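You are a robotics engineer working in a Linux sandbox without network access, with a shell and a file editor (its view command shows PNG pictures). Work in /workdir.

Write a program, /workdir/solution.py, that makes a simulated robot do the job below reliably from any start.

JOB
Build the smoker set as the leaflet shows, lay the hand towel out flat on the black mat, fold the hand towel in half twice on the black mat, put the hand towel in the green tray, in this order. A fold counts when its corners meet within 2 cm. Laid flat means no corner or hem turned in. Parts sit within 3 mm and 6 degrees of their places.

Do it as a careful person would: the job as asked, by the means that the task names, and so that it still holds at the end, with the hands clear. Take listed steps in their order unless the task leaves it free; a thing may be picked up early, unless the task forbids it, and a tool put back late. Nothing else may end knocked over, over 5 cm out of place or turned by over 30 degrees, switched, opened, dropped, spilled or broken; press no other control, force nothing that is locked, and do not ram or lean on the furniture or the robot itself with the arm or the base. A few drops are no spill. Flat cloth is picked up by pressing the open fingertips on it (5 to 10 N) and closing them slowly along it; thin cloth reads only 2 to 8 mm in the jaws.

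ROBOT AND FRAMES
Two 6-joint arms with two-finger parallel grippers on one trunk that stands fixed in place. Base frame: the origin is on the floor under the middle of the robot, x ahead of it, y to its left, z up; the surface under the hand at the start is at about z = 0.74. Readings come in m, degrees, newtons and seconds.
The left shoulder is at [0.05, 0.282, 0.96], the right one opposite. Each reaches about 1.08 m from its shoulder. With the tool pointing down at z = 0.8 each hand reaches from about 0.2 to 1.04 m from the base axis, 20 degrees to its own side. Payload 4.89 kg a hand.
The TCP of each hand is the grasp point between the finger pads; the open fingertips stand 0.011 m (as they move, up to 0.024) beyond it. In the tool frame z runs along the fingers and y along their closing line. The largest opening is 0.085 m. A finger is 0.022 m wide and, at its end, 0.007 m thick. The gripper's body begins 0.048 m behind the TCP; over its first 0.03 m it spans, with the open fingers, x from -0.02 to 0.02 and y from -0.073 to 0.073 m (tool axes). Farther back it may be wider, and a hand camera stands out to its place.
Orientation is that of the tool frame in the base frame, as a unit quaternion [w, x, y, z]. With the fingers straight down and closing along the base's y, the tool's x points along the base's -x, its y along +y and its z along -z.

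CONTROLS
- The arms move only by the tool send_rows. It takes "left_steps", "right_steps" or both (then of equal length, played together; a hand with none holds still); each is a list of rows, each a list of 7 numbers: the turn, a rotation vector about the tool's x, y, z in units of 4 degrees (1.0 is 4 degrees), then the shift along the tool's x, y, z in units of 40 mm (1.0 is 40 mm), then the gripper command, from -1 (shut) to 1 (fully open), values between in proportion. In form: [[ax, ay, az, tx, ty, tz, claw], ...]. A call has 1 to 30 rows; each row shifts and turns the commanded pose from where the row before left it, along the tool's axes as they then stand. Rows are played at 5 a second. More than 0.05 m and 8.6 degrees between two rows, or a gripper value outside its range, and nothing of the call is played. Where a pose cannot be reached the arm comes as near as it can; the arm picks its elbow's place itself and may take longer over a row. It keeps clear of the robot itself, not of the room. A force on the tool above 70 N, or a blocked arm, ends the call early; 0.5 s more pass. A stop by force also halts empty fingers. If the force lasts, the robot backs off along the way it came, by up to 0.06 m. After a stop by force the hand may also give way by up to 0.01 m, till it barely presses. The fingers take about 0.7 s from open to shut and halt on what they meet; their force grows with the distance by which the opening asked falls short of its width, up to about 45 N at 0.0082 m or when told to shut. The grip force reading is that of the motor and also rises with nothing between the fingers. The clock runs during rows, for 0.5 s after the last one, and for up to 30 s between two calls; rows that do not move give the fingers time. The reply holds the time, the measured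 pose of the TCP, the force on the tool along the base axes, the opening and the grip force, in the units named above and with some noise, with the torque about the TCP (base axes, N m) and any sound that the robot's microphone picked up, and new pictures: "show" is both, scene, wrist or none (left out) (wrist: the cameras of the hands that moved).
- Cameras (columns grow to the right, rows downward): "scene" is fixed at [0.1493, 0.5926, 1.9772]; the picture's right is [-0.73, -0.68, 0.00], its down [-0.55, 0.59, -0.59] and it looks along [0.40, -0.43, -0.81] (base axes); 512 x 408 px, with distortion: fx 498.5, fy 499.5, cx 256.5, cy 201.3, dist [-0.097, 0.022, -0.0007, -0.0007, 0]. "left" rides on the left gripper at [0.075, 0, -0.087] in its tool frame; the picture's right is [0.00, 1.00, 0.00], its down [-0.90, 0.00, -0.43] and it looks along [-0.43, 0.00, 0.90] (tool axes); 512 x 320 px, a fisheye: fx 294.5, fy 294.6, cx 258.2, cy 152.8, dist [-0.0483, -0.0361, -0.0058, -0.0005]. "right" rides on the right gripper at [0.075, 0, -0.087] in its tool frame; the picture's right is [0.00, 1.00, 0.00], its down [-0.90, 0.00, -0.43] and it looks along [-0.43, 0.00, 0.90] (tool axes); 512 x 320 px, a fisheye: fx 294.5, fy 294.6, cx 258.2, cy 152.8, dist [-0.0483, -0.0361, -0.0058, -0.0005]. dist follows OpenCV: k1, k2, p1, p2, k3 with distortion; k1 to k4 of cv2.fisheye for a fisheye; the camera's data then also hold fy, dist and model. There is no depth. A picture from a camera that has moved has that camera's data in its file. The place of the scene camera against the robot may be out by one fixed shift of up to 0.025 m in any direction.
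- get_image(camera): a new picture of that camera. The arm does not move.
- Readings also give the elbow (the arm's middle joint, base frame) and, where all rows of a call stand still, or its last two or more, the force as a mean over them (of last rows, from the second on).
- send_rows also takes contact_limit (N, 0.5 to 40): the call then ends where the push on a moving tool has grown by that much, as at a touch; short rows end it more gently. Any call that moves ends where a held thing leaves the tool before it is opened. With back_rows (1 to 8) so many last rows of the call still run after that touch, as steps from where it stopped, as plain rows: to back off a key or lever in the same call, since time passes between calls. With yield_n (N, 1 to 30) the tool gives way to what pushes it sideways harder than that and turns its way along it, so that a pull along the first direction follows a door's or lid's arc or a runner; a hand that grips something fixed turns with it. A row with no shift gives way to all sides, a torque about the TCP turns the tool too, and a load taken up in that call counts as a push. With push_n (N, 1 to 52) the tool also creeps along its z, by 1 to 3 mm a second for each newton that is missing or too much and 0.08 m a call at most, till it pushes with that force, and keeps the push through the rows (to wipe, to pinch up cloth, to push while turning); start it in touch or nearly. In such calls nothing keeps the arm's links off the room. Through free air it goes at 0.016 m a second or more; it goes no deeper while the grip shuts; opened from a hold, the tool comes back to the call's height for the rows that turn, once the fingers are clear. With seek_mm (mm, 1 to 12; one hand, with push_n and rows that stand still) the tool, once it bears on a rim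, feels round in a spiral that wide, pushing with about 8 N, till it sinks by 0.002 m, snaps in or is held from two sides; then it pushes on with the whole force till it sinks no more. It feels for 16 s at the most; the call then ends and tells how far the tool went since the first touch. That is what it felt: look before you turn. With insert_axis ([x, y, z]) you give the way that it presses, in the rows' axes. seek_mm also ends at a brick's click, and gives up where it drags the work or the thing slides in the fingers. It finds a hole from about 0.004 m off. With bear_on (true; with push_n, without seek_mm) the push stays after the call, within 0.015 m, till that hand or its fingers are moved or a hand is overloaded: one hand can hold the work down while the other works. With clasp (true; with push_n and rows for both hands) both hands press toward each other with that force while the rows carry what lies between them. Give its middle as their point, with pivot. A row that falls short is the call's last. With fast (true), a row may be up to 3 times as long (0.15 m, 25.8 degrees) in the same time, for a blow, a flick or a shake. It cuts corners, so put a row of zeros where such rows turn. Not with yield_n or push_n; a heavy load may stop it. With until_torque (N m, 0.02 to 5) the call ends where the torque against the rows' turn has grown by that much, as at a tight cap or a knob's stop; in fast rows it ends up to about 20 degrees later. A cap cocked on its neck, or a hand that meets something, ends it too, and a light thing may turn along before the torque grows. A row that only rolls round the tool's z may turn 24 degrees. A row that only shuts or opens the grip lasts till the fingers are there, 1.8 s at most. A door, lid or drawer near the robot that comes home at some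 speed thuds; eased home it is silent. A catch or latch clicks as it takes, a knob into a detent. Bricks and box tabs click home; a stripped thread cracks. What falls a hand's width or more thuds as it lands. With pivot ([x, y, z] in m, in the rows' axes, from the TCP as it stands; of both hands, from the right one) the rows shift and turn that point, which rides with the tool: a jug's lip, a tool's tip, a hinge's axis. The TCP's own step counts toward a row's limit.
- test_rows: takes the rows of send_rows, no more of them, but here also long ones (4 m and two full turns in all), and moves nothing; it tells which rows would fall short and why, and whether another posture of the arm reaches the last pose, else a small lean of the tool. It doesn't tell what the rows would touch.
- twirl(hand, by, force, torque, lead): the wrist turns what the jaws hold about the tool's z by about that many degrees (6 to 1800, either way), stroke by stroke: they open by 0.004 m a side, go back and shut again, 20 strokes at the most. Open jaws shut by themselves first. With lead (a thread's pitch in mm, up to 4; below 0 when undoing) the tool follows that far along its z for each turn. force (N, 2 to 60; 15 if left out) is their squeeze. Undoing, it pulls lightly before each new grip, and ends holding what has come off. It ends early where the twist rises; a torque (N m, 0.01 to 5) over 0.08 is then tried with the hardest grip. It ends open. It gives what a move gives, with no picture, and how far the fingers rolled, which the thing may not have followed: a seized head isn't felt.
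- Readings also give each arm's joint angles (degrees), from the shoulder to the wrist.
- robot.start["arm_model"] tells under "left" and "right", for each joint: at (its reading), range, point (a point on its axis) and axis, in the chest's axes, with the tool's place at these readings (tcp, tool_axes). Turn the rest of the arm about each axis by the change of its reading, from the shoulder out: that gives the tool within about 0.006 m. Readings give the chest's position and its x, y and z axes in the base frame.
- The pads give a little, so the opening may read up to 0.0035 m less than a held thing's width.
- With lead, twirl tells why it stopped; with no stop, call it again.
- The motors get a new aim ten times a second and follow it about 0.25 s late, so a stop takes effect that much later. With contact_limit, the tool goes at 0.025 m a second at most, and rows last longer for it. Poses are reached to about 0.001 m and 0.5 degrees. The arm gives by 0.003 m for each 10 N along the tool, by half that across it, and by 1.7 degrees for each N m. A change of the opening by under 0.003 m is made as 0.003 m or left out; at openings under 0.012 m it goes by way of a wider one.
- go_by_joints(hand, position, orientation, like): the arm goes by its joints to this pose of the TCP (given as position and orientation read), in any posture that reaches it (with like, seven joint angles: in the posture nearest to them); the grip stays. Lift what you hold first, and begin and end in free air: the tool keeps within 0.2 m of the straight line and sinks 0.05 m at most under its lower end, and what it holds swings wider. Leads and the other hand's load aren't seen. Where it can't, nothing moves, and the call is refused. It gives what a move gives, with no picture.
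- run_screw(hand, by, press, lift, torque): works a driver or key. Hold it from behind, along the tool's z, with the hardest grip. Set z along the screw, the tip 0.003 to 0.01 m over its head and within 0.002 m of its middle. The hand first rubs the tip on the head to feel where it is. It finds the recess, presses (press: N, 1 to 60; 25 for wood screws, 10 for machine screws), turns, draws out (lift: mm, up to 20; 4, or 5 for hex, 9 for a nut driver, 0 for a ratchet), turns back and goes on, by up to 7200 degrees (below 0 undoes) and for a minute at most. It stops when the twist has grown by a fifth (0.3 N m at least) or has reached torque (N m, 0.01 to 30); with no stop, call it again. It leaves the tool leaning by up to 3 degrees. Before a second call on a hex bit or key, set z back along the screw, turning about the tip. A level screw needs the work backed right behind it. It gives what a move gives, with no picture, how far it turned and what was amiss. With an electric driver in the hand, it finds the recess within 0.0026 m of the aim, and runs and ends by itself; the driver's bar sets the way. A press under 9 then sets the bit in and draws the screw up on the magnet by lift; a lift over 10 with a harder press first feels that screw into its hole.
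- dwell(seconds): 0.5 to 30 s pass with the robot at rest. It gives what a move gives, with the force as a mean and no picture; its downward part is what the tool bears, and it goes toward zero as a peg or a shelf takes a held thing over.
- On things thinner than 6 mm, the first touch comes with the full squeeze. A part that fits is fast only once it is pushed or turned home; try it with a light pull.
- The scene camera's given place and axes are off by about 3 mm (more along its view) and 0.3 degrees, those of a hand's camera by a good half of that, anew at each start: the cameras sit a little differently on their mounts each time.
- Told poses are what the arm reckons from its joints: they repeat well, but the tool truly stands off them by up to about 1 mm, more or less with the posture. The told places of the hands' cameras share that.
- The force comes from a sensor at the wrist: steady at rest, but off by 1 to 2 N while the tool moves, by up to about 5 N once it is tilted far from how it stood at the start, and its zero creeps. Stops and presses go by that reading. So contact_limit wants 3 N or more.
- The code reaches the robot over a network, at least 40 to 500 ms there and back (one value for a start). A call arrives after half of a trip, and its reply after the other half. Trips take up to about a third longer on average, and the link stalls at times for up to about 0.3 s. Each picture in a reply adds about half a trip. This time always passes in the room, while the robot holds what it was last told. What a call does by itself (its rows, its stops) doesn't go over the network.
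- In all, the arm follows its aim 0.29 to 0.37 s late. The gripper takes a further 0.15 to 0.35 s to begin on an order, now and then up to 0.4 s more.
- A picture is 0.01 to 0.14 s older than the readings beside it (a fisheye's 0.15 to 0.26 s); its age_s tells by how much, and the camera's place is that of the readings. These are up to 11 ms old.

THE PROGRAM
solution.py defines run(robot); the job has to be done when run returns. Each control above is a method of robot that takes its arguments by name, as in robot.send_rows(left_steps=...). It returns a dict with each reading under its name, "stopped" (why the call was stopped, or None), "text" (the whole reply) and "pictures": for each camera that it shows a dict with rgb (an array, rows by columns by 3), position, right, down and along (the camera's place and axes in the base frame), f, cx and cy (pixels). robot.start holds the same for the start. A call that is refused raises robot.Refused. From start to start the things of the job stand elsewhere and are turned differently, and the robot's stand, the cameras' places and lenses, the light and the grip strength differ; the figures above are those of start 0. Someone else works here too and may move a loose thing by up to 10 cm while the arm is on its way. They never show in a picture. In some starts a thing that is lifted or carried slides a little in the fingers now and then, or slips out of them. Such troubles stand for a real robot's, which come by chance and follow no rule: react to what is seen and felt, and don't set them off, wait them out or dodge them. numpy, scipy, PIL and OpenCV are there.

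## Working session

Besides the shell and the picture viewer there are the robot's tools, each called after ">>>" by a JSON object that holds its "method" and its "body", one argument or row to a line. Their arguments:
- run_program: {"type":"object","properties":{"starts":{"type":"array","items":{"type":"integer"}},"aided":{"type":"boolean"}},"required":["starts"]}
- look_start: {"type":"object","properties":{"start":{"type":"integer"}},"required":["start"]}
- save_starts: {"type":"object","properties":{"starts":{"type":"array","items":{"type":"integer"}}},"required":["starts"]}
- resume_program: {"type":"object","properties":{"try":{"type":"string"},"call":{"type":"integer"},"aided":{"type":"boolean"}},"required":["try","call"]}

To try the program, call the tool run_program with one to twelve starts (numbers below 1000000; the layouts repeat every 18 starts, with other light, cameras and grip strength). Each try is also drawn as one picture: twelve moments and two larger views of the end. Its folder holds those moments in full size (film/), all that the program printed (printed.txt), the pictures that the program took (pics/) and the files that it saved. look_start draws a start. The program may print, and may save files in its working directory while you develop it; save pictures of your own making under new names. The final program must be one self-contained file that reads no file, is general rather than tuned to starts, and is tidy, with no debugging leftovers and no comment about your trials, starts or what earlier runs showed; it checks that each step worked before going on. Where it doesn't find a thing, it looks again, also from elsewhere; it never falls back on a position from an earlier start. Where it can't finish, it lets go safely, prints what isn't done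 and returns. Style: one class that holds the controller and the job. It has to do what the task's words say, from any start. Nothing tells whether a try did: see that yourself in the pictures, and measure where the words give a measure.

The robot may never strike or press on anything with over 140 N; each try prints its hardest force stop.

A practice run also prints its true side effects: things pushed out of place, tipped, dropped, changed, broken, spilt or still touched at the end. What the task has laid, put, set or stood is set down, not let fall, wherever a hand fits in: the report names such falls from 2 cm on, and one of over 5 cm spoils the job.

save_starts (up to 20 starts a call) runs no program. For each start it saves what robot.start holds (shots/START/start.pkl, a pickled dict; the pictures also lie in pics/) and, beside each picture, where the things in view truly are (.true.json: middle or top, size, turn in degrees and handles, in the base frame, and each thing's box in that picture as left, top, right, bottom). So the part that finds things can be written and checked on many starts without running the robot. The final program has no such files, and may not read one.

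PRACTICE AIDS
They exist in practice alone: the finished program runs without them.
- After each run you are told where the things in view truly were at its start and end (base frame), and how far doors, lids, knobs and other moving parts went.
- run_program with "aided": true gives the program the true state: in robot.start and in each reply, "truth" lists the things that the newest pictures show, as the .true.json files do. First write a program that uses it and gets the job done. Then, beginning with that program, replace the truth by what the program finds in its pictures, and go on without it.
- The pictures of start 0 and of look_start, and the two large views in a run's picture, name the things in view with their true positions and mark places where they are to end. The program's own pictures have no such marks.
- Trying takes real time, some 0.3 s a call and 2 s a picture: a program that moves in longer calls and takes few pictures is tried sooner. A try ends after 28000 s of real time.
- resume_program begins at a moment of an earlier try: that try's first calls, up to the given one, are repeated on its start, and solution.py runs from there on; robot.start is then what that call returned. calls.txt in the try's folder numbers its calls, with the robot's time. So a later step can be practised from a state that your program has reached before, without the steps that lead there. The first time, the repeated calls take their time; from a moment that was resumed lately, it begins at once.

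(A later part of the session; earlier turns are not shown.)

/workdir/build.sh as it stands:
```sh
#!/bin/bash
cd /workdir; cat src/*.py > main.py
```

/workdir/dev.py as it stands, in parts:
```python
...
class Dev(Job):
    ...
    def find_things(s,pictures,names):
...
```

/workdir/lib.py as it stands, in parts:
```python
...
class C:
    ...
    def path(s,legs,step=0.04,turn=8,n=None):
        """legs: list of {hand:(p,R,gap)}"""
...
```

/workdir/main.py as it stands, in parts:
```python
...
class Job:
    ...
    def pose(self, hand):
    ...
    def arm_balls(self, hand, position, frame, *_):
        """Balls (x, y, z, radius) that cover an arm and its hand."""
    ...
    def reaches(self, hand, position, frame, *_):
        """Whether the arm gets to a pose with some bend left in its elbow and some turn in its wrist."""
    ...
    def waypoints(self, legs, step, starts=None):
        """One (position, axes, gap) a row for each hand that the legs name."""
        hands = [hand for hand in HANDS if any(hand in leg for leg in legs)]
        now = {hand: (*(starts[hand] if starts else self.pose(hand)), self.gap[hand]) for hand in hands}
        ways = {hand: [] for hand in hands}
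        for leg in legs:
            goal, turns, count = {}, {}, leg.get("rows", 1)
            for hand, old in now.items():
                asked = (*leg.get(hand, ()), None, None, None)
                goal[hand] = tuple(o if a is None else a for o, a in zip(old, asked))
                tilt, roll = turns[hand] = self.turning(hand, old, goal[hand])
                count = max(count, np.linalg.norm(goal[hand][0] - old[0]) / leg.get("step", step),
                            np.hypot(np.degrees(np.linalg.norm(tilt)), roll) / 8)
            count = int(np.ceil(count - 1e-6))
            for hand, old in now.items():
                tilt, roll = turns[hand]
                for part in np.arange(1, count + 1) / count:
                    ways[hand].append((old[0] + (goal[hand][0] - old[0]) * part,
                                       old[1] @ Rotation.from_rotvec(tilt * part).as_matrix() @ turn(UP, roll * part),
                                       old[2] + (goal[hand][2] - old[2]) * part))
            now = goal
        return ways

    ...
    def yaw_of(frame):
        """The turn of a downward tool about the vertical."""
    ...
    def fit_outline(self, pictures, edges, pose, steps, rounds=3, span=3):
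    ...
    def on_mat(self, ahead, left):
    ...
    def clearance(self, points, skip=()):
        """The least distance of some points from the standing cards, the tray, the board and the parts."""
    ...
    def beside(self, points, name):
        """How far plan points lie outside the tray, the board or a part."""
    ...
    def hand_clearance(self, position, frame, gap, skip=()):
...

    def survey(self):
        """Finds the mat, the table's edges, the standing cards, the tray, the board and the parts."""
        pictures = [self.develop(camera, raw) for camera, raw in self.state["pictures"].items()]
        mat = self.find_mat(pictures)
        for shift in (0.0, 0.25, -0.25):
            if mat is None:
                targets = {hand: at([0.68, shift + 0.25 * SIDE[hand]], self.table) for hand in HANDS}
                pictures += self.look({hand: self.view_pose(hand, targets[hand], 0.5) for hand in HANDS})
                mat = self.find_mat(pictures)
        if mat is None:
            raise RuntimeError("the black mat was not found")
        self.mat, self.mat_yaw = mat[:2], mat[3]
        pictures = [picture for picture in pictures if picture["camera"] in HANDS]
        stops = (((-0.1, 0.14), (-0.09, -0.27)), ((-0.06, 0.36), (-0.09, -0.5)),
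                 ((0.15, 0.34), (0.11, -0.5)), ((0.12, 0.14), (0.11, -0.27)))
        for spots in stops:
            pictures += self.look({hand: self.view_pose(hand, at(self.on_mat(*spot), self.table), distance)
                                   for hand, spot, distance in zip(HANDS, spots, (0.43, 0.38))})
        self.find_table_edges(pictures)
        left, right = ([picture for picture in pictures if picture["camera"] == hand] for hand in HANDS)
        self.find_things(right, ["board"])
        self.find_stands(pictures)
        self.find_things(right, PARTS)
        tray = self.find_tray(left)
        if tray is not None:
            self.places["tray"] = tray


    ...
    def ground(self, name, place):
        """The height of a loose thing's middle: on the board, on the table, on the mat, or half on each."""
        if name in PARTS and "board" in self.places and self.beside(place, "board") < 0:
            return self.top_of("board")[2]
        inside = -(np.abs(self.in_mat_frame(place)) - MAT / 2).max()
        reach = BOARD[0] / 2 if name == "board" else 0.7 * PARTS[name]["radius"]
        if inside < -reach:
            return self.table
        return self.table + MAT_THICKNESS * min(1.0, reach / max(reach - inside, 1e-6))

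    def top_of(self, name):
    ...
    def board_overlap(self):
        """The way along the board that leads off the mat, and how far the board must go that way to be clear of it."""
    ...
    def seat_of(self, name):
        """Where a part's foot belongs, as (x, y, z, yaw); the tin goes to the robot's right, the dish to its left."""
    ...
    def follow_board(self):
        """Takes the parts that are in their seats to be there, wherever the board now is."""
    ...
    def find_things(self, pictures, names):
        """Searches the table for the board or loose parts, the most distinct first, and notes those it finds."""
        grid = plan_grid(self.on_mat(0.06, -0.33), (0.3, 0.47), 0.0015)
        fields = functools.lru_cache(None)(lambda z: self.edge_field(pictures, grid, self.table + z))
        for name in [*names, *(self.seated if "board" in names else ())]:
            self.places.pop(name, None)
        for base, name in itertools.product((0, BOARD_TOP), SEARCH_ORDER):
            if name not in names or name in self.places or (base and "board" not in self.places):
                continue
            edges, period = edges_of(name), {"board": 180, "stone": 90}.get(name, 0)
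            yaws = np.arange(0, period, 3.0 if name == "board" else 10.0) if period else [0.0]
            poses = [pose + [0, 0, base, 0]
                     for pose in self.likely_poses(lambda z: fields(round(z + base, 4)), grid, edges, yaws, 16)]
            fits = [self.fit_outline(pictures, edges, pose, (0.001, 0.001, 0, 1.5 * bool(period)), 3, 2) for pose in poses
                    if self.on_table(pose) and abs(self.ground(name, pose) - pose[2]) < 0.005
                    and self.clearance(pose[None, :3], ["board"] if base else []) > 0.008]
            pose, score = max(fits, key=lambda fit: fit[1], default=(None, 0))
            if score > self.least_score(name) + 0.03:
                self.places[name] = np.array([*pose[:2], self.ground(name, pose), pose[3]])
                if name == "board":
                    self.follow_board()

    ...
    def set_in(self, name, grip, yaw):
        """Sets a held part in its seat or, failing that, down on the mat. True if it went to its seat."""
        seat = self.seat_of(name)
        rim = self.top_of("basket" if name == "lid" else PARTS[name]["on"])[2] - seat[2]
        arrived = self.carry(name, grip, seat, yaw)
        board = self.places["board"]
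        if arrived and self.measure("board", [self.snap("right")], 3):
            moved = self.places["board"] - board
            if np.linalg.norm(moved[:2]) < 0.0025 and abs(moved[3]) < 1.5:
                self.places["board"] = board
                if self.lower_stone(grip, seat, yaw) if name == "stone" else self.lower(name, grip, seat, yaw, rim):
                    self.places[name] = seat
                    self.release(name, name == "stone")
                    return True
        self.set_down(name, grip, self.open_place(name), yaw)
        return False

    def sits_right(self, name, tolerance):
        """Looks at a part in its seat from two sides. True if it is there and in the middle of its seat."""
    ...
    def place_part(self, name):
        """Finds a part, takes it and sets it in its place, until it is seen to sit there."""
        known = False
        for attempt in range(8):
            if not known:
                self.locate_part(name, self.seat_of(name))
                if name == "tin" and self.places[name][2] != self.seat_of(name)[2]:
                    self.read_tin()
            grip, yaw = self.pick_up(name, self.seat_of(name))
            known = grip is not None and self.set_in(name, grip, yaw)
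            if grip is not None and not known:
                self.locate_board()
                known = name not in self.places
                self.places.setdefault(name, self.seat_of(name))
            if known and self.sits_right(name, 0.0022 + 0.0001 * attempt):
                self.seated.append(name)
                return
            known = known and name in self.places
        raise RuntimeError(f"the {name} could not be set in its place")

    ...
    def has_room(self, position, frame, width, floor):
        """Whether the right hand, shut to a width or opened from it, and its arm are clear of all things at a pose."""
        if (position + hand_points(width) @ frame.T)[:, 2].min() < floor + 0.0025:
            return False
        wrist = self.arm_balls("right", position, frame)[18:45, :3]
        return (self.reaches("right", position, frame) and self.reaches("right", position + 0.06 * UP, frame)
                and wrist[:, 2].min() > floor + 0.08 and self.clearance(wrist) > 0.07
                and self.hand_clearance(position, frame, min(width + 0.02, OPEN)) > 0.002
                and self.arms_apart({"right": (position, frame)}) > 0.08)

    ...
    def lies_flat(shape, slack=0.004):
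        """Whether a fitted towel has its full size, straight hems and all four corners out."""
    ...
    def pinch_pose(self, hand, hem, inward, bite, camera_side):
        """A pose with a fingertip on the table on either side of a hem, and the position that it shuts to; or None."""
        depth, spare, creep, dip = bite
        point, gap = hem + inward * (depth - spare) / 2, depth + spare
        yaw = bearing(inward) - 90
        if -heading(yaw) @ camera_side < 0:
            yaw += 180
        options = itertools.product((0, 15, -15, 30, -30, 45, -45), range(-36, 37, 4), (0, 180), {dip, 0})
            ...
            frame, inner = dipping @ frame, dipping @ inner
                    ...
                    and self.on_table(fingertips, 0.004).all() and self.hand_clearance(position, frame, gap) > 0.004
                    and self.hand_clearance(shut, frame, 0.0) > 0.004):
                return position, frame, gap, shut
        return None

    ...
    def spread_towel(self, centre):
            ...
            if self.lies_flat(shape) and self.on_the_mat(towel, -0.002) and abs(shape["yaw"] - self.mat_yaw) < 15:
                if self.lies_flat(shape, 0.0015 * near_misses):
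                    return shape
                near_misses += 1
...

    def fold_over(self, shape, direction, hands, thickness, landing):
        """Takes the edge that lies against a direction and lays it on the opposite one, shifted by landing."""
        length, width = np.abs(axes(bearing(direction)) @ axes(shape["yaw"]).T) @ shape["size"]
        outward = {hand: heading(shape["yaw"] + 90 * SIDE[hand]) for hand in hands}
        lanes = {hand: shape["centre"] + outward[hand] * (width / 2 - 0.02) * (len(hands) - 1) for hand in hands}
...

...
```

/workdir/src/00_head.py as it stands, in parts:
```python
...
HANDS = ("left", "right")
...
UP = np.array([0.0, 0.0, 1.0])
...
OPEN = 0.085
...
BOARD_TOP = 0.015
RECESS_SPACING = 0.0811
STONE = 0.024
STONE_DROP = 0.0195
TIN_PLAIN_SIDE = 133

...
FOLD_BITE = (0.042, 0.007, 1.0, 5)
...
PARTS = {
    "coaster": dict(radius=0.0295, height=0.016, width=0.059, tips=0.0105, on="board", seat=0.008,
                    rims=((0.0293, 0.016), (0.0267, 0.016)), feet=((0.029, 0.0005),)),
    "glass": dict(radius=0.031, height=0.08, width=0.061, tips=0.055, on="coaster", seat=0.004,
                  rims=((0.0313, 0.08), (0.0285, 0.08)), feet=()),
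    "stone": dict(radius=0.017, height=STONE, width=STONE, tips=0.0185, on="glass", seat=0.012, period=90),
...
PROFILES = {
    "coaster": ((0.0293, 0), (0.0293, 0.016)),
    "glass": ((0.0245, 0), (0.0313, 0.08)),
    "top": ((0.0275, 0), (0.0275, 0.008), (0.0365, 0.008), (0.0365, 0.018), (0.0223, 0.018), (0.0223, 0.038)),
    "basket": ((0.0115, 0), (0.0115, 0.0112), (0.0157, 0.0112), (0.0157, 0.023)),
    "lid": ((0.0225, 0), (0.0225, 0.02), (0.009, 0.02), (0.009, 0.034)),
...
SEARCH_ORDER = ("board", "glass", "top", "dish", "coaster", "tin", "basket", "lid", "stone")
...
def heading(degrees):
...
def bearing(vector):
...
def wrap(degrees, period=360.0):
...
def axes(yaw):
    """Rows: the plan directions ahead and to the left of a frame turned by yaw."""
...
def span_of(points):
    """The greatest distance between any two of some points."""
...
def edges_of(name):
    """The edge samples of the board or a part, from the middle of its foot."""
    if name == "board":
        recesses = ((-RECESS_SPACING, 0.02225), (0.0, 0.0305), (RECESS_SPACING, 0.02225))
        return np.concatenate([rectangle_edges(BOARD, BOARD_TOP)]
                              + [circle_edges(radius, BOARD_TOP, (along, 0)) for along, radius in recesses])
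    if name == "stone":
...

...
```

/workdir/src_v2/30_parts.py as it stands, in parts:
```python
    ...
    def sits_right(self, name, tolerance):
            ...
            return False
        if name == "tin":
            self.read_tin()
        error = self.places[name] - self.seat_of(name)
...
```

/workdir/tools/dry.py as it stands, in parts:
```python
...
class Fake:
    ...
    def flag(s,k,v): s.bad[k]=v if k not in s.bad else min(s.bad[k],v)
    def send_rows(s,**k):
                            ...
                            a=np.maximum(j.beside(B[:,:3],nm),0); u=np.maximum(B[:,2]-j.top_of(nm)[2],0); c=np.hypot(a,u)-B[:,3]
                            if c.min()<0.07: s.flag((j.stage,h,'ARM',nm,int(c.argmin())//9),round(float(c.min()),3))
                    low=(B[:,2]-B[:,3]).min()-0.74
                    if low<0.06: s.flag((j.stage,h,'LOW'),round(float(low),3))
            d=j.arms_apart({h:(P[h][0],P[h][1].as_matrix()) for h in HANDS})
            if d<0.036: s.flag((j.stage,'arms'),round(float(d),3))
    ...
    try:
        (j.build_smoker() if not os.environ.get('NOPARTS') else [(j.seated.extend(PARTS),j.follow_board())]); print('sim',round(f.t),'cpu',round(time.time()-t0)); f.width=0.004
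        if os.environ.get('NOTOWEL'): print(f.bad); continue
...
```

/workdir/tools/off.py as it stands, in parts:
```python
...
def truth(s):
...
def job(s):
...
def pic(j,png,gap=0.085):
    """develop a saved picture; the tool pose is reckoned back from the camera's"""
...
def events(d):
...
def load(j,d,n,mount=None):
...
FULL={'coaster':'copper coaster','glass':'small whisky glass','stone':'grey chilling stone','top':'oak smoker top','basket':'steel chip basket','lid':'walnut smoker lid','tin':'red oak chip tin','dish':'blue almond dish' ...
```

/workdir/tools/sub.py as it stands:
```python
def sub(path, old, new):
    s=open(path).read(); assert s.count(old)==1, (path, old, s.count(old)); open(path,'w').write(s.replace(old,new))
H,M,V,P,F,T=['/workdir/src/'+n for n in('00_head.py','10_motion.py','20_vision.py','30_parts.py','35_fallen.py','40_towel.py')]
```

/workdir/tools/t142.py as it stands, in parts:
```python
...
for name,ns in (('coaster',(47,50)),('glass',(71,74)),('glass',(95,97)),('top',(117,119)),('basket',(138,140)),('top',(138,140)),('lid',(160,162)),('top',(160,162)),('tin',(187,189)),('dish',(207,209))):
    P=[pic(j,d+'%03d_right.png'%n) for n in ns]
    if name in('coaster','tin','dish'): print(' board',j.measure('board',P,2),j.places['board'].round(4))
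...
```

```bash
cd /workdir/tools && python3 - <<'E'
s=open('dry.py').read()
s=s.replace('''                    low=(B[:,2]-B[:,3]).min()-0.74
                    if low<0.06: s.flag((j.stage,h,'LOW'),round(float(low),3))
''','')
s=s.replace("int(c.argmin())//9),round(float(c.min()),3))","int(c.argmin())//9),round(float(c.min()),3)); os.environ.get('V') and nm=='lid' and print('\\n',j.stage,[f.name for f in traceback.extract_stack()][-4],P[h][0].round(3),P[h][1].as_matrix()[:,2].round(2),B[c.argmin()].round(3),round(c.min(),3),end='')")
s=s.replace("else [(j.seated.extend(PARTS),j.follow_board())]","else [(j.places['board'].__setitem__(slice(0,2),j.places['board'][:2]+j.board_overlap()[0]*j.board_overlap()[1]),j.seated.extend(PARTS),j.follow_board())]")
open('dry.py','w').write(s)
E
V=1 NOPARTS=1 python3 dry.py 4 8 16 | cut -c1-250 | awk 'NR%2==0 || /==|sim/'; python3 - <<'E'
import pickle,numpy as np
s=pickle.load(open('/workdir/shots/16/start.pkl','rb'))
for j in s['arm_model']['right']['joints'] if 'joints' in s['arm_model']['right'] else []: print(j)
print(s['arm_model']['right'].keys())
E
```

```text
== 4 sim 0 cpu 0
lean 35 <-89 16 0.071><89 16 0.071><89 16 0.071><-89 16 0.071>lean 35 <-89 16 0.083><89 16 0.083>True <89 16 0.083><-89 16 0.083>sim 260 {('drag', 'left', 'ARM', 'top', 5): 0.063}

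== 8 sim 0 cpu 0
lean 35 <-89 16 0.071><89 16 0.071><89 16 0.071><-89 16 0.071>lean 35 <-89 16 0.083><89 16 0.083>True <-89 16 0.083><89 16 0.083>sim 261 {('drag', 'left', 'ARM', 'top', 5): 0.068}
== 16 sim 0 cpu 0
 lay pinch [0.72  0.31  0.796] [-0.    0.41 -0.91] [0.73  0.031 0.992 0.045] 0.054
 lay pinch [0.72  0.31  0.776] [-0.    0.41 -0.91] [0.73  0.031 0.972 0.045] 0.035
 lay pinch [0.72  0.31  0.776] [-0.    0.41 -0.91] [0.73  0.031 0.972 0.045] 0.035
 lay pinch [0.72  0.31  0.776] [-0.    0.41 -0.91] [0.73  0.031 0.972 0.045] 0.035
 lay pinch [0.72  0.309 0.777] [-0.    0.41 -0.91] [0.73  0.03  0.973 0.045] 0.036
 lay pinch [0.72  0.309 0.777] [-0.    0.41 -0.91] [0.73  0.03  0.973 0.045] 0.036
 lay pinch [0.72  0.309 0.777] [-0.    0.41 -0.91] [0.73  0.03  0.973 0.045] 0.036
 lay pinch [0.72  0.309 0.777] [-0.    0.41 -0.91] [0.73  0.03  0.973 0.045] 0.036
 lay pinch [0.72  0.309 0.784] [-0.    0.41 -0.91] [0.73  0.03  0.98  0.045] 0.043
 fold1 pinch [0.717 0.316 0.818] [-0.09  0.53 -0.84] [0.742 0.008 0.997 0.045] 0.057
 fold1 pinch [0.717 0.316 0.782] [-0.09  0.53 -0.84] [0.742 0.008 0.961 0.045] 0.021
 fold1 pinch [0.717 0.316 0.772] [-0.09  0.53 -0.84] [0.742 0.008 0.951 0.045] 0.011
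 fold1 pinch [0.717 0.316 0.772] [-0.09  0.53 -0.84] [0.742 0.008 0.951 0.045] 0.011
 fold1 pinch [0.711 0.315 0.774] [-0.09  0.53 -0.84] [0.736 0.007 0.953 0.045] 0.013
 fold1 pinch [0.705 0.314 0.775] [-0.09  0.53 -0.84] [0.731 0.006 0.954 0.045] 0.016
 fold1 pinch [0.699 0.314 0.776] [-0.09  0.53 -0.84] [0.725 0.005 0.955 0.045] 0.018
 fold1 pinch [0.693 0.314 0.776] [-0.09  0.53 -0.84] [0.72  0.005 0.955 0.045] 0.02
 fold1 pinch [0.693 0.314 0.776] [-0.09  0.53 -0.84] [0.72  0.005 0.955 0.045] 0.02
 fold1 pinch [0.693 0.314 0.791] [-0.09  0.53 -0.84] [0.72  0.005 0.97  0.045] 0.034
 fold1 fold_over [0.69  0.316 0.793] [-0.03  0.45 -0.89] [0.708 0.027 0.983 0.045] 0.052lean 30 <-89 16 0.083><89 16 0.083>True <89 16 0.083><-89 16 0.083>sim 269 {('lay', 'right', 'ARM', 'lid', 3): 0.035, ('lay', 'right', 'ARM', 'top', 3): 0.065, ('
dict_keys(['at', 'range', 'point', 'axis', 'slides', 'tcp', 'tool_axes'])
```

```bash
cd /workdir/tools && cat > twrist.py <<'E'
from off import *
for d in ['011_start34','013_start70']:
    j=job(16); E=events('/workdir/runs/'+d); o=[]
    for e in E:
        if e['tag']=='pinched' and 'right' in e['poses']:
            p=e['poses']['right']; B=j.arm_balls('right',p[0],p[1])[18:45]
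            a=np.maximum(np.linalg.norm(B[:,:2]-[0.77,0.005],axis=1)-0.009,0); u=np.maximum(B[:,2]-0.896,0); c=np.hypot(a,u)
            o.append('%d %s lean%d d=%.3f ball%d %s'%(e['t'],p[0].round(3),np.degrees(np.arccos(-p[1][2,2])),c.min(),c.argmin(),B[c.argmin(),:3].round(3)))
    print(d,*o,sep='\n ')
ims=[cv2.imread('/workdir/runs/%s/film.png'%d)[600:1000,640:1280] for d in('013_start70','015_start124')]
cv2.imwrite('/tmp/a.png',np.hstack(ims))
E
python3 twrist.py; ls -d ../runs/*_start{16,34,52,70,88,124} 2>/dev/null
```

```text
011_start34
 530 [0.72  0.315 0.766] lean27 d=0.065 ball9 [0.728 0.021 0.95 ]
 932 [0.714 0.312 0.766] lean23 d=0.079 ball9 [0.725 0.033 0.962]
 1287 [0.737 0.329 0.767] lean35 d=0.034 ball9 [0.745 0.008 0.926]
013_start70
 719 [0.696 0.296 0.764] lean16 d=0.105 ball9 [0.715 0.047 0.982]
 1160 [0.718 0.316 0.766] lean27 d=0.066 ball9 [0.727 0.022 0.951]
 1520 [0.722 0.307 0.765] lean28 d=0.062 ball9 [0.737 0.012 0.953]
 1855 [0.718 0.302 0.766] lean19 d=0.089 ball9 [0.724 0.039 0.971]
../runs/007_start16
../runs/010_start16
../runs/011_start34
../runs/012_start52
../runs/013_start70
../runs/014_start88
../runs/015_start124
../runs/016_start16
```

View /tmp/a.png

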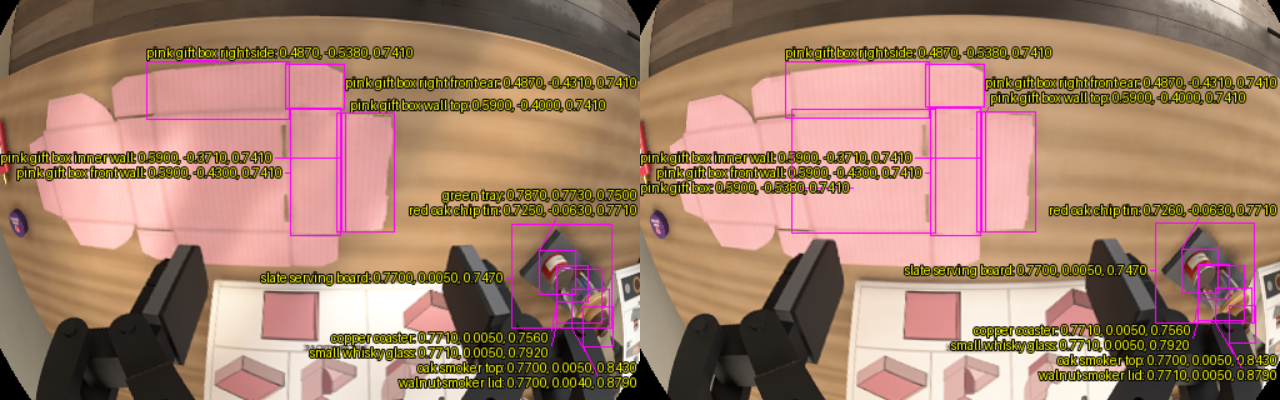

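```bash
cd /workdir/tools && python3 - <<'E'
from sub import *
sub(V,'''    def survey(self):
''','''    def wrist_is_clear(self, hand, position, frame):
        """Whether forearm and wrist, which come low when the hand leans, keep off the table and all things."""
        wrist = self.arm_balls(hand, position, frame)[18:45, :3]
        return wrist[:, 2].min() > self.table + 0.08 and self.clearance(wrist) > 0.07

    def survey(self):
''')
sub(F,'''        wrist = self.arm_balls("right", position, frame)[18:45, :3]
        return (self.reaches("right", position, frame) and self.reaches("right", position + 0.06 * UP, frame)
                and wrist[:, 2].min() > floor + 0.08 and self.clearance(wrist) > 0.07
                and self.hand_clearance(position, frame, min(width + 0.02, OPEN)) > 0.002
''','''        return (self.reaches("right", position, frame) and self.reaches("right", position + 0.06 * UP, frame)
                and self.wrist_is_clear("right", position, frame)
                and self.hand_clearance(position, frame, min(width + 0.02, OPEN)) > 0.002
''')
sub(T,'''                    and self.hand_clearance(shut, frame, 0.0) > 0.004):
''','''                    and self.hand_clearance(shut, frame, 0.0) > 0.004 and self.wrist_is_clear(hand, position, frame)):
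''')
E
cd .. && ./build.sh && cd tools && cat > tpinch16.py <<'E'
from off import *
for s in map(int,sys.argv[1:]):
  j=job(s); T=truth(s)
  j.mat=np.array(T['black mat']['top'][:2]); j.mat_yaw=0.0; j.table_near=-0.195; j.table_left=0.47
  v=np.arange(-1,0.6,0.004); j.stands=(v,np.where((v>-0.298)&(v<0.186)|(v<-0.59),0.173,9.0))
  t=T[FULL['board']]; j.places['board']=np.array([*t['centre'][:2],0.74,t['yaw']]); a,b=j.board_overlap(); j.places['board'][:2]+=a*b; j.seated=list(PARTS); j.follow_board()
  for dx in(-0.025,-0.01,0.005,0.02):
    o=[]
    for dy in(-0.02,0,0.02,0.035):
      for yaw in(-5,5):
        c=j.on_mat(dx,dy); d=-heading(yaw); out=heading(yaw-90)
        p=j.pinch_pose('right',c+out*(0.1385-0.02)-d*0.1385,d,FOLD_BITE,out)
        o.append('  --   ' if p is None else '%3d/%2d '%(wrap(j.yaw_of(p[1])-yaw-90,180),np.degrees(np.arccos(-p[1][2,2]))))
    print(s,'%6.3f'%dx,*o)
E
python3 tpinch16.py 16 14; grep -h "^TOWEL" -A1 ../runs/01[35]_start{70,124}/log.txt 2>/dev/null | grep -B1 "^FLAT" | grep TOWEL | sed "s/.*'centre': \(\[[^]]*\]\), 'yaw': \([-0-9.]*\).*/\1 \2/"
```

```text
16 -0.025   0/16  -14/19    0/20  -29/19    0/19  -29/23  -13/24  -29/27 
16 -0.010   0/20  -44/19    0/19  -43/24  -15/19  -29/27  -15/23  -43/32 
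16  0.005   0/19  -44/27  -30/19  -44/27  -30/23  -44/31  -28/28  -44/35 
16  0.020 -14/20    --    -45/23    --    -30/23    --    -30/27    --   
14 -0.025   0/ 4    0/ 4    0/ 4    0/ 4    0/ 4    0/ 6    0/ 4    0/ 0 
14 -0.010   0/ 4    0/ 0    0/ 4    0/ 0    0/ 4    0/ 0    0/ 4    0/ 0 
14  0.005   0/ 4   15/11    0/ 4   15/15    0/ 6  -14/15    0/ 0  -14/15 
14  0.020   0/ 0    --      0/ 0    --      0/ 0    --      0/ 3    --   
[0.5869, 0.4284] -4.6738
[0.5977, 0.4425] 0.3163
[0.6035, 0.4362] -0.9437
[0.6066, 0.4336] -3.4177
[0.5971, 0.4456] 0.5779
[0.601, 0.4441] 0.372
[0.585, 0.4188] -4.8794
[0.604, 0.4508] 4.2677
[0.5897, 0.4364] -3.3315
```

```bash
cd /workdir/tools && python3 - <<'E'
from sub import *
sub(V,'''    def wrist_is_clear(self, hand, position, frame):
        """Whether forearm and wrist, which come low when the hand leans, keep off the table and all things."""
        wrist = self.arm_balls(hand, position, frame)[18:45, :3]
        return wrist[:, 2].min() > self.table + 0.08 and self.clearance(wrist) > 0.07
''','''    def wrist_clearance(self, hand, position, frame):
        """How far forearm and wrist, which come low when the hand leans, keep off the table and all things."""
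        balls = self.arm_balls(hand, position, frame)[18:45]
        return min(balls[:, 2].min() - self.table - 0.01, self.clearance(balls[:, :3])) - balls[:, 3].max()
''')
sub(F,'''self.wrist_is_clear("right", position, frame)''','''self.wrist_clearance("right", position, frame) > 0.025''')
sub(T,'''self.wrist_is_clear(hand, position, frame)):''','''self.wrist_clearance(hand, position, frame) > 0.008):''')
E
cd .. && ./build.sh && cd tools && python3 tpinch16.py 16 14 2 5 17
```

```text
16 -0.025   0/16    0/23    0/20  -14/23    1/24  -14/27    1/28  -14/31 
16 -0.010   0/20    0/27    1/24  -29/23    1/28  -29/27  -13/28  -29/31 
16  0.005   1/24  -28/24    1/28  -43/28  -15/23  -29/31  -15/27  -43/36 
16  0.020   0/23    --    -13/24    --    -28/28    --    -28/28    --   
14 -0.025   0/ 4    0/ 4    0/ 4    0/ 4    0/ 4    0/ 6    0/ 4    0/ 0 
14 -0.010   0/ 4    0/ 0    0/ 4    0/ 0    0/ 4    0/ 0    0/ 4    0/ 0 
14  0.005   0/ 4   15/11    0/ 4   15/15    0/ 6  -14/15    0/ 0  -14/15 
14  0.020   0/ 0    --      0/ 0    --      0/ 0    --      0/ 3    --   
2 -0.025   0/ 4    0/ 4    0/ 4    0/ 4    0/ 4    0/ 4    0/ 4    0/ 4 
2 -0.010   0/ 4    0/ 4    0/ 4    0/ 4    0/ 4    0/ 4    0/ 4    0/ 4 
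2  0.005   0/ 4   15/11    0/ 4   15/11    0/ 4   15/11    0/ 4   15/11 
2  0.020   0/ 0    --      0/ 0    --      0/ 0    --      0/ 0    --   
5 -0.025   0/ 4    0/ 4    0/ 4    0/ 4    0/ 4    0/ 4    0/ 4    0/ 4 
5 -0.010   0/ 4    0/ 4    0/ 4    0/ 4    0/ 4    0/ 4    0/ 4    0/ 4 
5  0.005   0/ 4   15/11    0/ 4   15/11    0/ 4   15/11    0/ 4   15/11 
5  0.020   0/ 0    --      0/ 0    --      0/ 0    --      0/ 0    --   
17 -0.025   0/ 4    0/ 4    0/ 4    0/ 4    0/ 4    0/ 4    0/ 4    0/ 4 
17 -0.010   0/ 4    0/ 4    0/ 4    0/ 4    0/ 4    0/ 0    0/ 4    0/ 0 
17  0.005   0/ 4   15/11    0/ 4   15/11    0/ 4  -14/15    0/ 4  -14/15 
17  0.020   0/ 0    --      0/ 0    --      0/ 0    --      0/ 0    --   
```

```bash
cd /workdir/tools && python3 - <<'E'
from sub import *
sub(T,'''    def fold_over(self, shape, direction, hands, thickness, landing):
        """Takes the edge that lies against a direction and lays it on the opposite one, shifted by landing."""
        length, width = np.abs(axes(bearing(direction)) @ axes(shape["yaw"]).T) @ shape["size"]
''','''    def plan_fold(self, shape, direction, hands):
        """For a fold toward a direction: the towel's length that way, each hand's lane, and its pinch or None."""
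        length, width = np.abs(axes(bearing(direction)) @ axes(shape["yaw"]).T) @ shape["size"]
''')
sub(T,'''for hand in hands}
        if None in poses.values():
            return
        span''','''for hand in hands}
        return length, lanes, poses

    def can_fold(self, shape, askew):
        """Whether both hands can pinch the flat towel's far hem, turned from it by less than some degrees."""
        poses = self.plan_fold(shape, -heading(shape["yaw"]), HANDS)[2].values()
        return all(pose and abs(wrap(self.yaw_of(pose[1]) - shape["yaw"] - 90, 180)) < askew for pose in poses)

    def fold_over(self, shape, direction, hands, thickness, landing):
        """Takes the edge that lies against a direction and lays it on the opposite one, shifted by landing."""
        length, lanes, poses = self.plan_fold(shape, direction, hands)
        if None in poses.values():
            return
        span''')
sub(T,'''                if self.lies_flat(shape, 0.0015 * near_misses):
''','''                if self.lies_flat(shape, 0.0015 * near_misses) and self.can_fold(shape, 6 + 4 * near_misses):
''')
sub(H,'''RECESS_SPACING = 0.0811
''','''RECESS_SPACING = 0.0811
RECESSES = ((-RECESS_SPACING, 0.02225), (0.0, 0.0305), (RECESS_SPACING, 0.02225))
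RECESS_FLOOR = 0.008
''')
sub(H,'''        recesses = ((-RECESS_SPACING, 0.02225), (0.0, 0.0305), (RECESS_SPACING, 0.02225))
''','')
sub(H,'''for along, radius in recesses])''','''for along, radius in RECESSES])''')
s=open(H).read().replace('on="board", seat=0.008','on="board", seat=RECESS_FLOOR'); open(H,'w').write(s)
sub(P,'''        """The height of a loose thing's middle: on the board, on the table, on the mat, or half on each."""
        if name in PARTS and "board" in self.places and self.beside(place, "board") < 0:
            return self.top_of("board")[2]
''','''        """The height of a loose thing's foot: on the board, in a recess, on the table, on the mat, or half on each."""
        if name in PARTS and "board" in self.places and self.beside(place, "board") < 0:
            board, foot = self.places["board"], PROFILES[name][0][0] if name in PROFILES else PARTS[name]["radius"]
            sunk = any(span_of([place[:2], board[:2] + along * heading(board[3])]) + foot < radius + 0.003
                       for along, radius in RECESSES)
            return board[2] + (RECESS_FLOOR if sunk else BOARD_TOP)
''')
sub(P,'''itertools.product((0, BOARD_TOP), SEARCH_ORDER)''','''itertools.product((0, RECESS_FLOOR, BOARD_TOP), SEARCH_ORDER)''')
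E
grep -n "self.ground(" ../src/*.py | cut -c1-170
```

```text
../src/30_parts.py:59:                    if self.on_table(pose) and abs(self.ground(name, pose) - pose[2]) < 0.005
../src/30_parts.py:63:                self.places[name] = np.array([*pose[:2], self.ground(name, pose), pose[3]])
../src/30_parts.py:414:        return np.array([*spot, self.ground(name, spot), 0.0])
../src/30_parts.py:450:            board[2] = self.ground("board", board)
../src/35_fallen.py:41:            foot = resting_foot(name, at(spot, self.ground(name, spot)), frame[:, 2])
../src/35_fallen.py:112:        floor, tip, plans = self.ground(name, core.mean(0)), tip_length(width), []
```

```bash
cd /workdir/tools && python3 - <<'E'
from sub import *
sub(P,'''        for attempt in range(8):
''','''        for attempt in range(12):
''')
sub(P,'''                if name == "tin" and self.places[name][2] != self.seat_of(name)[2]:
''','''                if name == "tin":
''')
sub(P,'''                known = name not in self.places
                self.places.setdefault(name, self.seat_of(name))
            if known and self.sits_right(name, 0.0022 + 0.0001 * attempt):
''','''                seat = self.seat_of(name)
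                known = span_of([self.places.get(name, seat)[:3], seat[:3]]) < 0.004
                if known:
                    self.places[name] = seat
            if known and self.sits_right(name, 0.0022 + 0.00007 * attempt):
''')
E
cd .. && ./build.sh && cp solution.py solution_017.py && cd tools && (NOPARTS=1 python3 dry.py 16 14 | cut -c1-300 & NOTOWEL=1 python3 dry.py 4 9 | cut -c1-300; wait) && cat > t135.py <<'E'
from off import *
d='/workdir/runs/017_start135/pics/'
j=job(135); j.mat=np.array([0.705,0.045]); j.mat_yaw=0; j.table_near=-0.195; j.table_left=0.47
for ns in ((130,132,134,136,139,141),(3,7,10,14)):
    j.places={}; j.find_things([pic(j,d+'%03d_right.png'%n) for n in ns],['board',*PARTS]); print({k:v.round(3).tolist() for k,v in j.places.items()})
j.places={k:v for k,v in j.places.items() if k=='board'}
j.places.update(); import main
for n in ('coaster','lid','dish','tin'):
    for along,_ in RECESSES:
        P=[pic(j,d+'%03d_right.png'%k) for k in (3,7,10,14)]; b=j.places['board']
        print(n,'%.2f'%j.fit_outline(P,edges_of(n),[*(b[:2]+along*heading(b[3])),0.748,0],(0.001,0.001,0,0),3,3)[1],end=' ')
E
python3 t135.py; cat > ../solution.py <<'E'
import sys; sys.path.insert(0,'/workdir')
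from dev import *
class Parts(Dev):
    def put_towel_away(s): pass
def run(robot): Parts(robot).run()
E
```

```text
== 16 sim 0 cpu 0
lean 30 <-89 16 0.071><89 16 0.071><89 16 0.071><-89 16 0.071>lean 30 <-89 16 0.083><89 16 0.083>True <89 16 0.083><-89 16 0.083>sim 269 {('lay', 'right', 'ARM', 'lid', 3): 0.035, ('lay', 'right', 'ARM', 'top', 3): 0.065, ('fold1', 'right', 'ARM', 'lid', 3): 0.023, ('fold1', 'right', 'ARM', 'top', 3

== 14 sim 0 cpu 0
lean 35 <-89 16 0.071><89 16 0.071><89 16 0.071><-89 12 0.074>lean 35 <-89 16 0.083><89 16 0.083>True <-89 16 0.083><89 16 0.083>sim 262 {}

== 4 lid 50 0 ASIDE lid [ 0.1 -0.5]
coaster 10 0 glass -20 0 stone 10 0 top 0 0 basket 20 0 lid -10 0 <-119 0.08><0 0.08><119 0.08>tin -10 0 dish 0 -6 sim 437 cpu 7
{('push', 'right', 'clear'): -0.009, ('basket', 'right', 'ARM', 'top', 5): 0.026, ('lid', 'right', 'ARM', 'top', 5): 0.05, ('tin', 'right', 'ARM', 'lid', 5): 0.009, ('tin', 'right', 'ARM', 'top', 5): -0.004, ('dish', 'right', 'ARM', 'lid', 5): 0.019, ('dish', 'right', 'ARM', 'top', 5): 0.006, ('dish

== 9 coaster -130 0 glass -10 0 stone -55 0 top 0 0 basket 10 0 lid 0 0 <-119 0.08><0 0.08><119 0.08>tin -95 0 dish -20 -6 sim 383 cpu 6
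{('basket', 'right', 'ARM', 'top', 5): 0.026, ('lid', 'right', 'ARM', 'top', 5): 0.024, ('tin', 'right', 'ARM', 'top', 5): -0.004, ('tin', 'right', 'ARM', 'lid', 5): 0.009, ('dish', 'right', 'ARM', 'lid', 5): 0.019, ('dish', 'right', 'ARM', 'top', 5): 0.006, ('dish', 'right', 'ARM', 'tin', 5): 0.069
{'board': [0.814, -0.266, 0.74, 90.0], 'glass': [0.698, -0.371, 0.74, 0.0], 'top': [0.592, -0.33, 0.74, 0.0], 'dish': [0.741, -0.529, 0.74, 0.0], 'tin': [0.64, -0.473, 0.74, 0.0], 'basket': [0.694, -0.216, 0.74, 0.0], 'lid': [0.612, -0.248, 0.74, 0.0], 'stone': [0.609, -0.188, 0.74, 35.875], 'coaster': [0.814, -0.265, 0.748, 0.0]}
{'board': [0.812, -0.289, 0.74, 90.0], 'glass': [0.698, -0.371, 0.74, 0.0], 'top': [0.592, -0.33, 0.74, 0.0], 'dish': [0.741, -0.528, 0.74, 0.0], 'coaster': [0.705, -0.283, 0.74, 0.0], 'tin': [0.64, -0.473, 0.74, 0.0], 'basket': [0.695, -0.216, 0.74, 0.0], 'lid': [0.612, -0.249, 0.74, 0.0], 'stone': [0.609, -0.189, 0.74, 35.25]}
coaster 0.10 coaster 0.24 coaster 0.13 lid 0.14 lid 0.16 lid 0.15 dish 0.14 dish 0.19 dish 0.15 tin 0.11 tin 0.03 tin 0.15 
```

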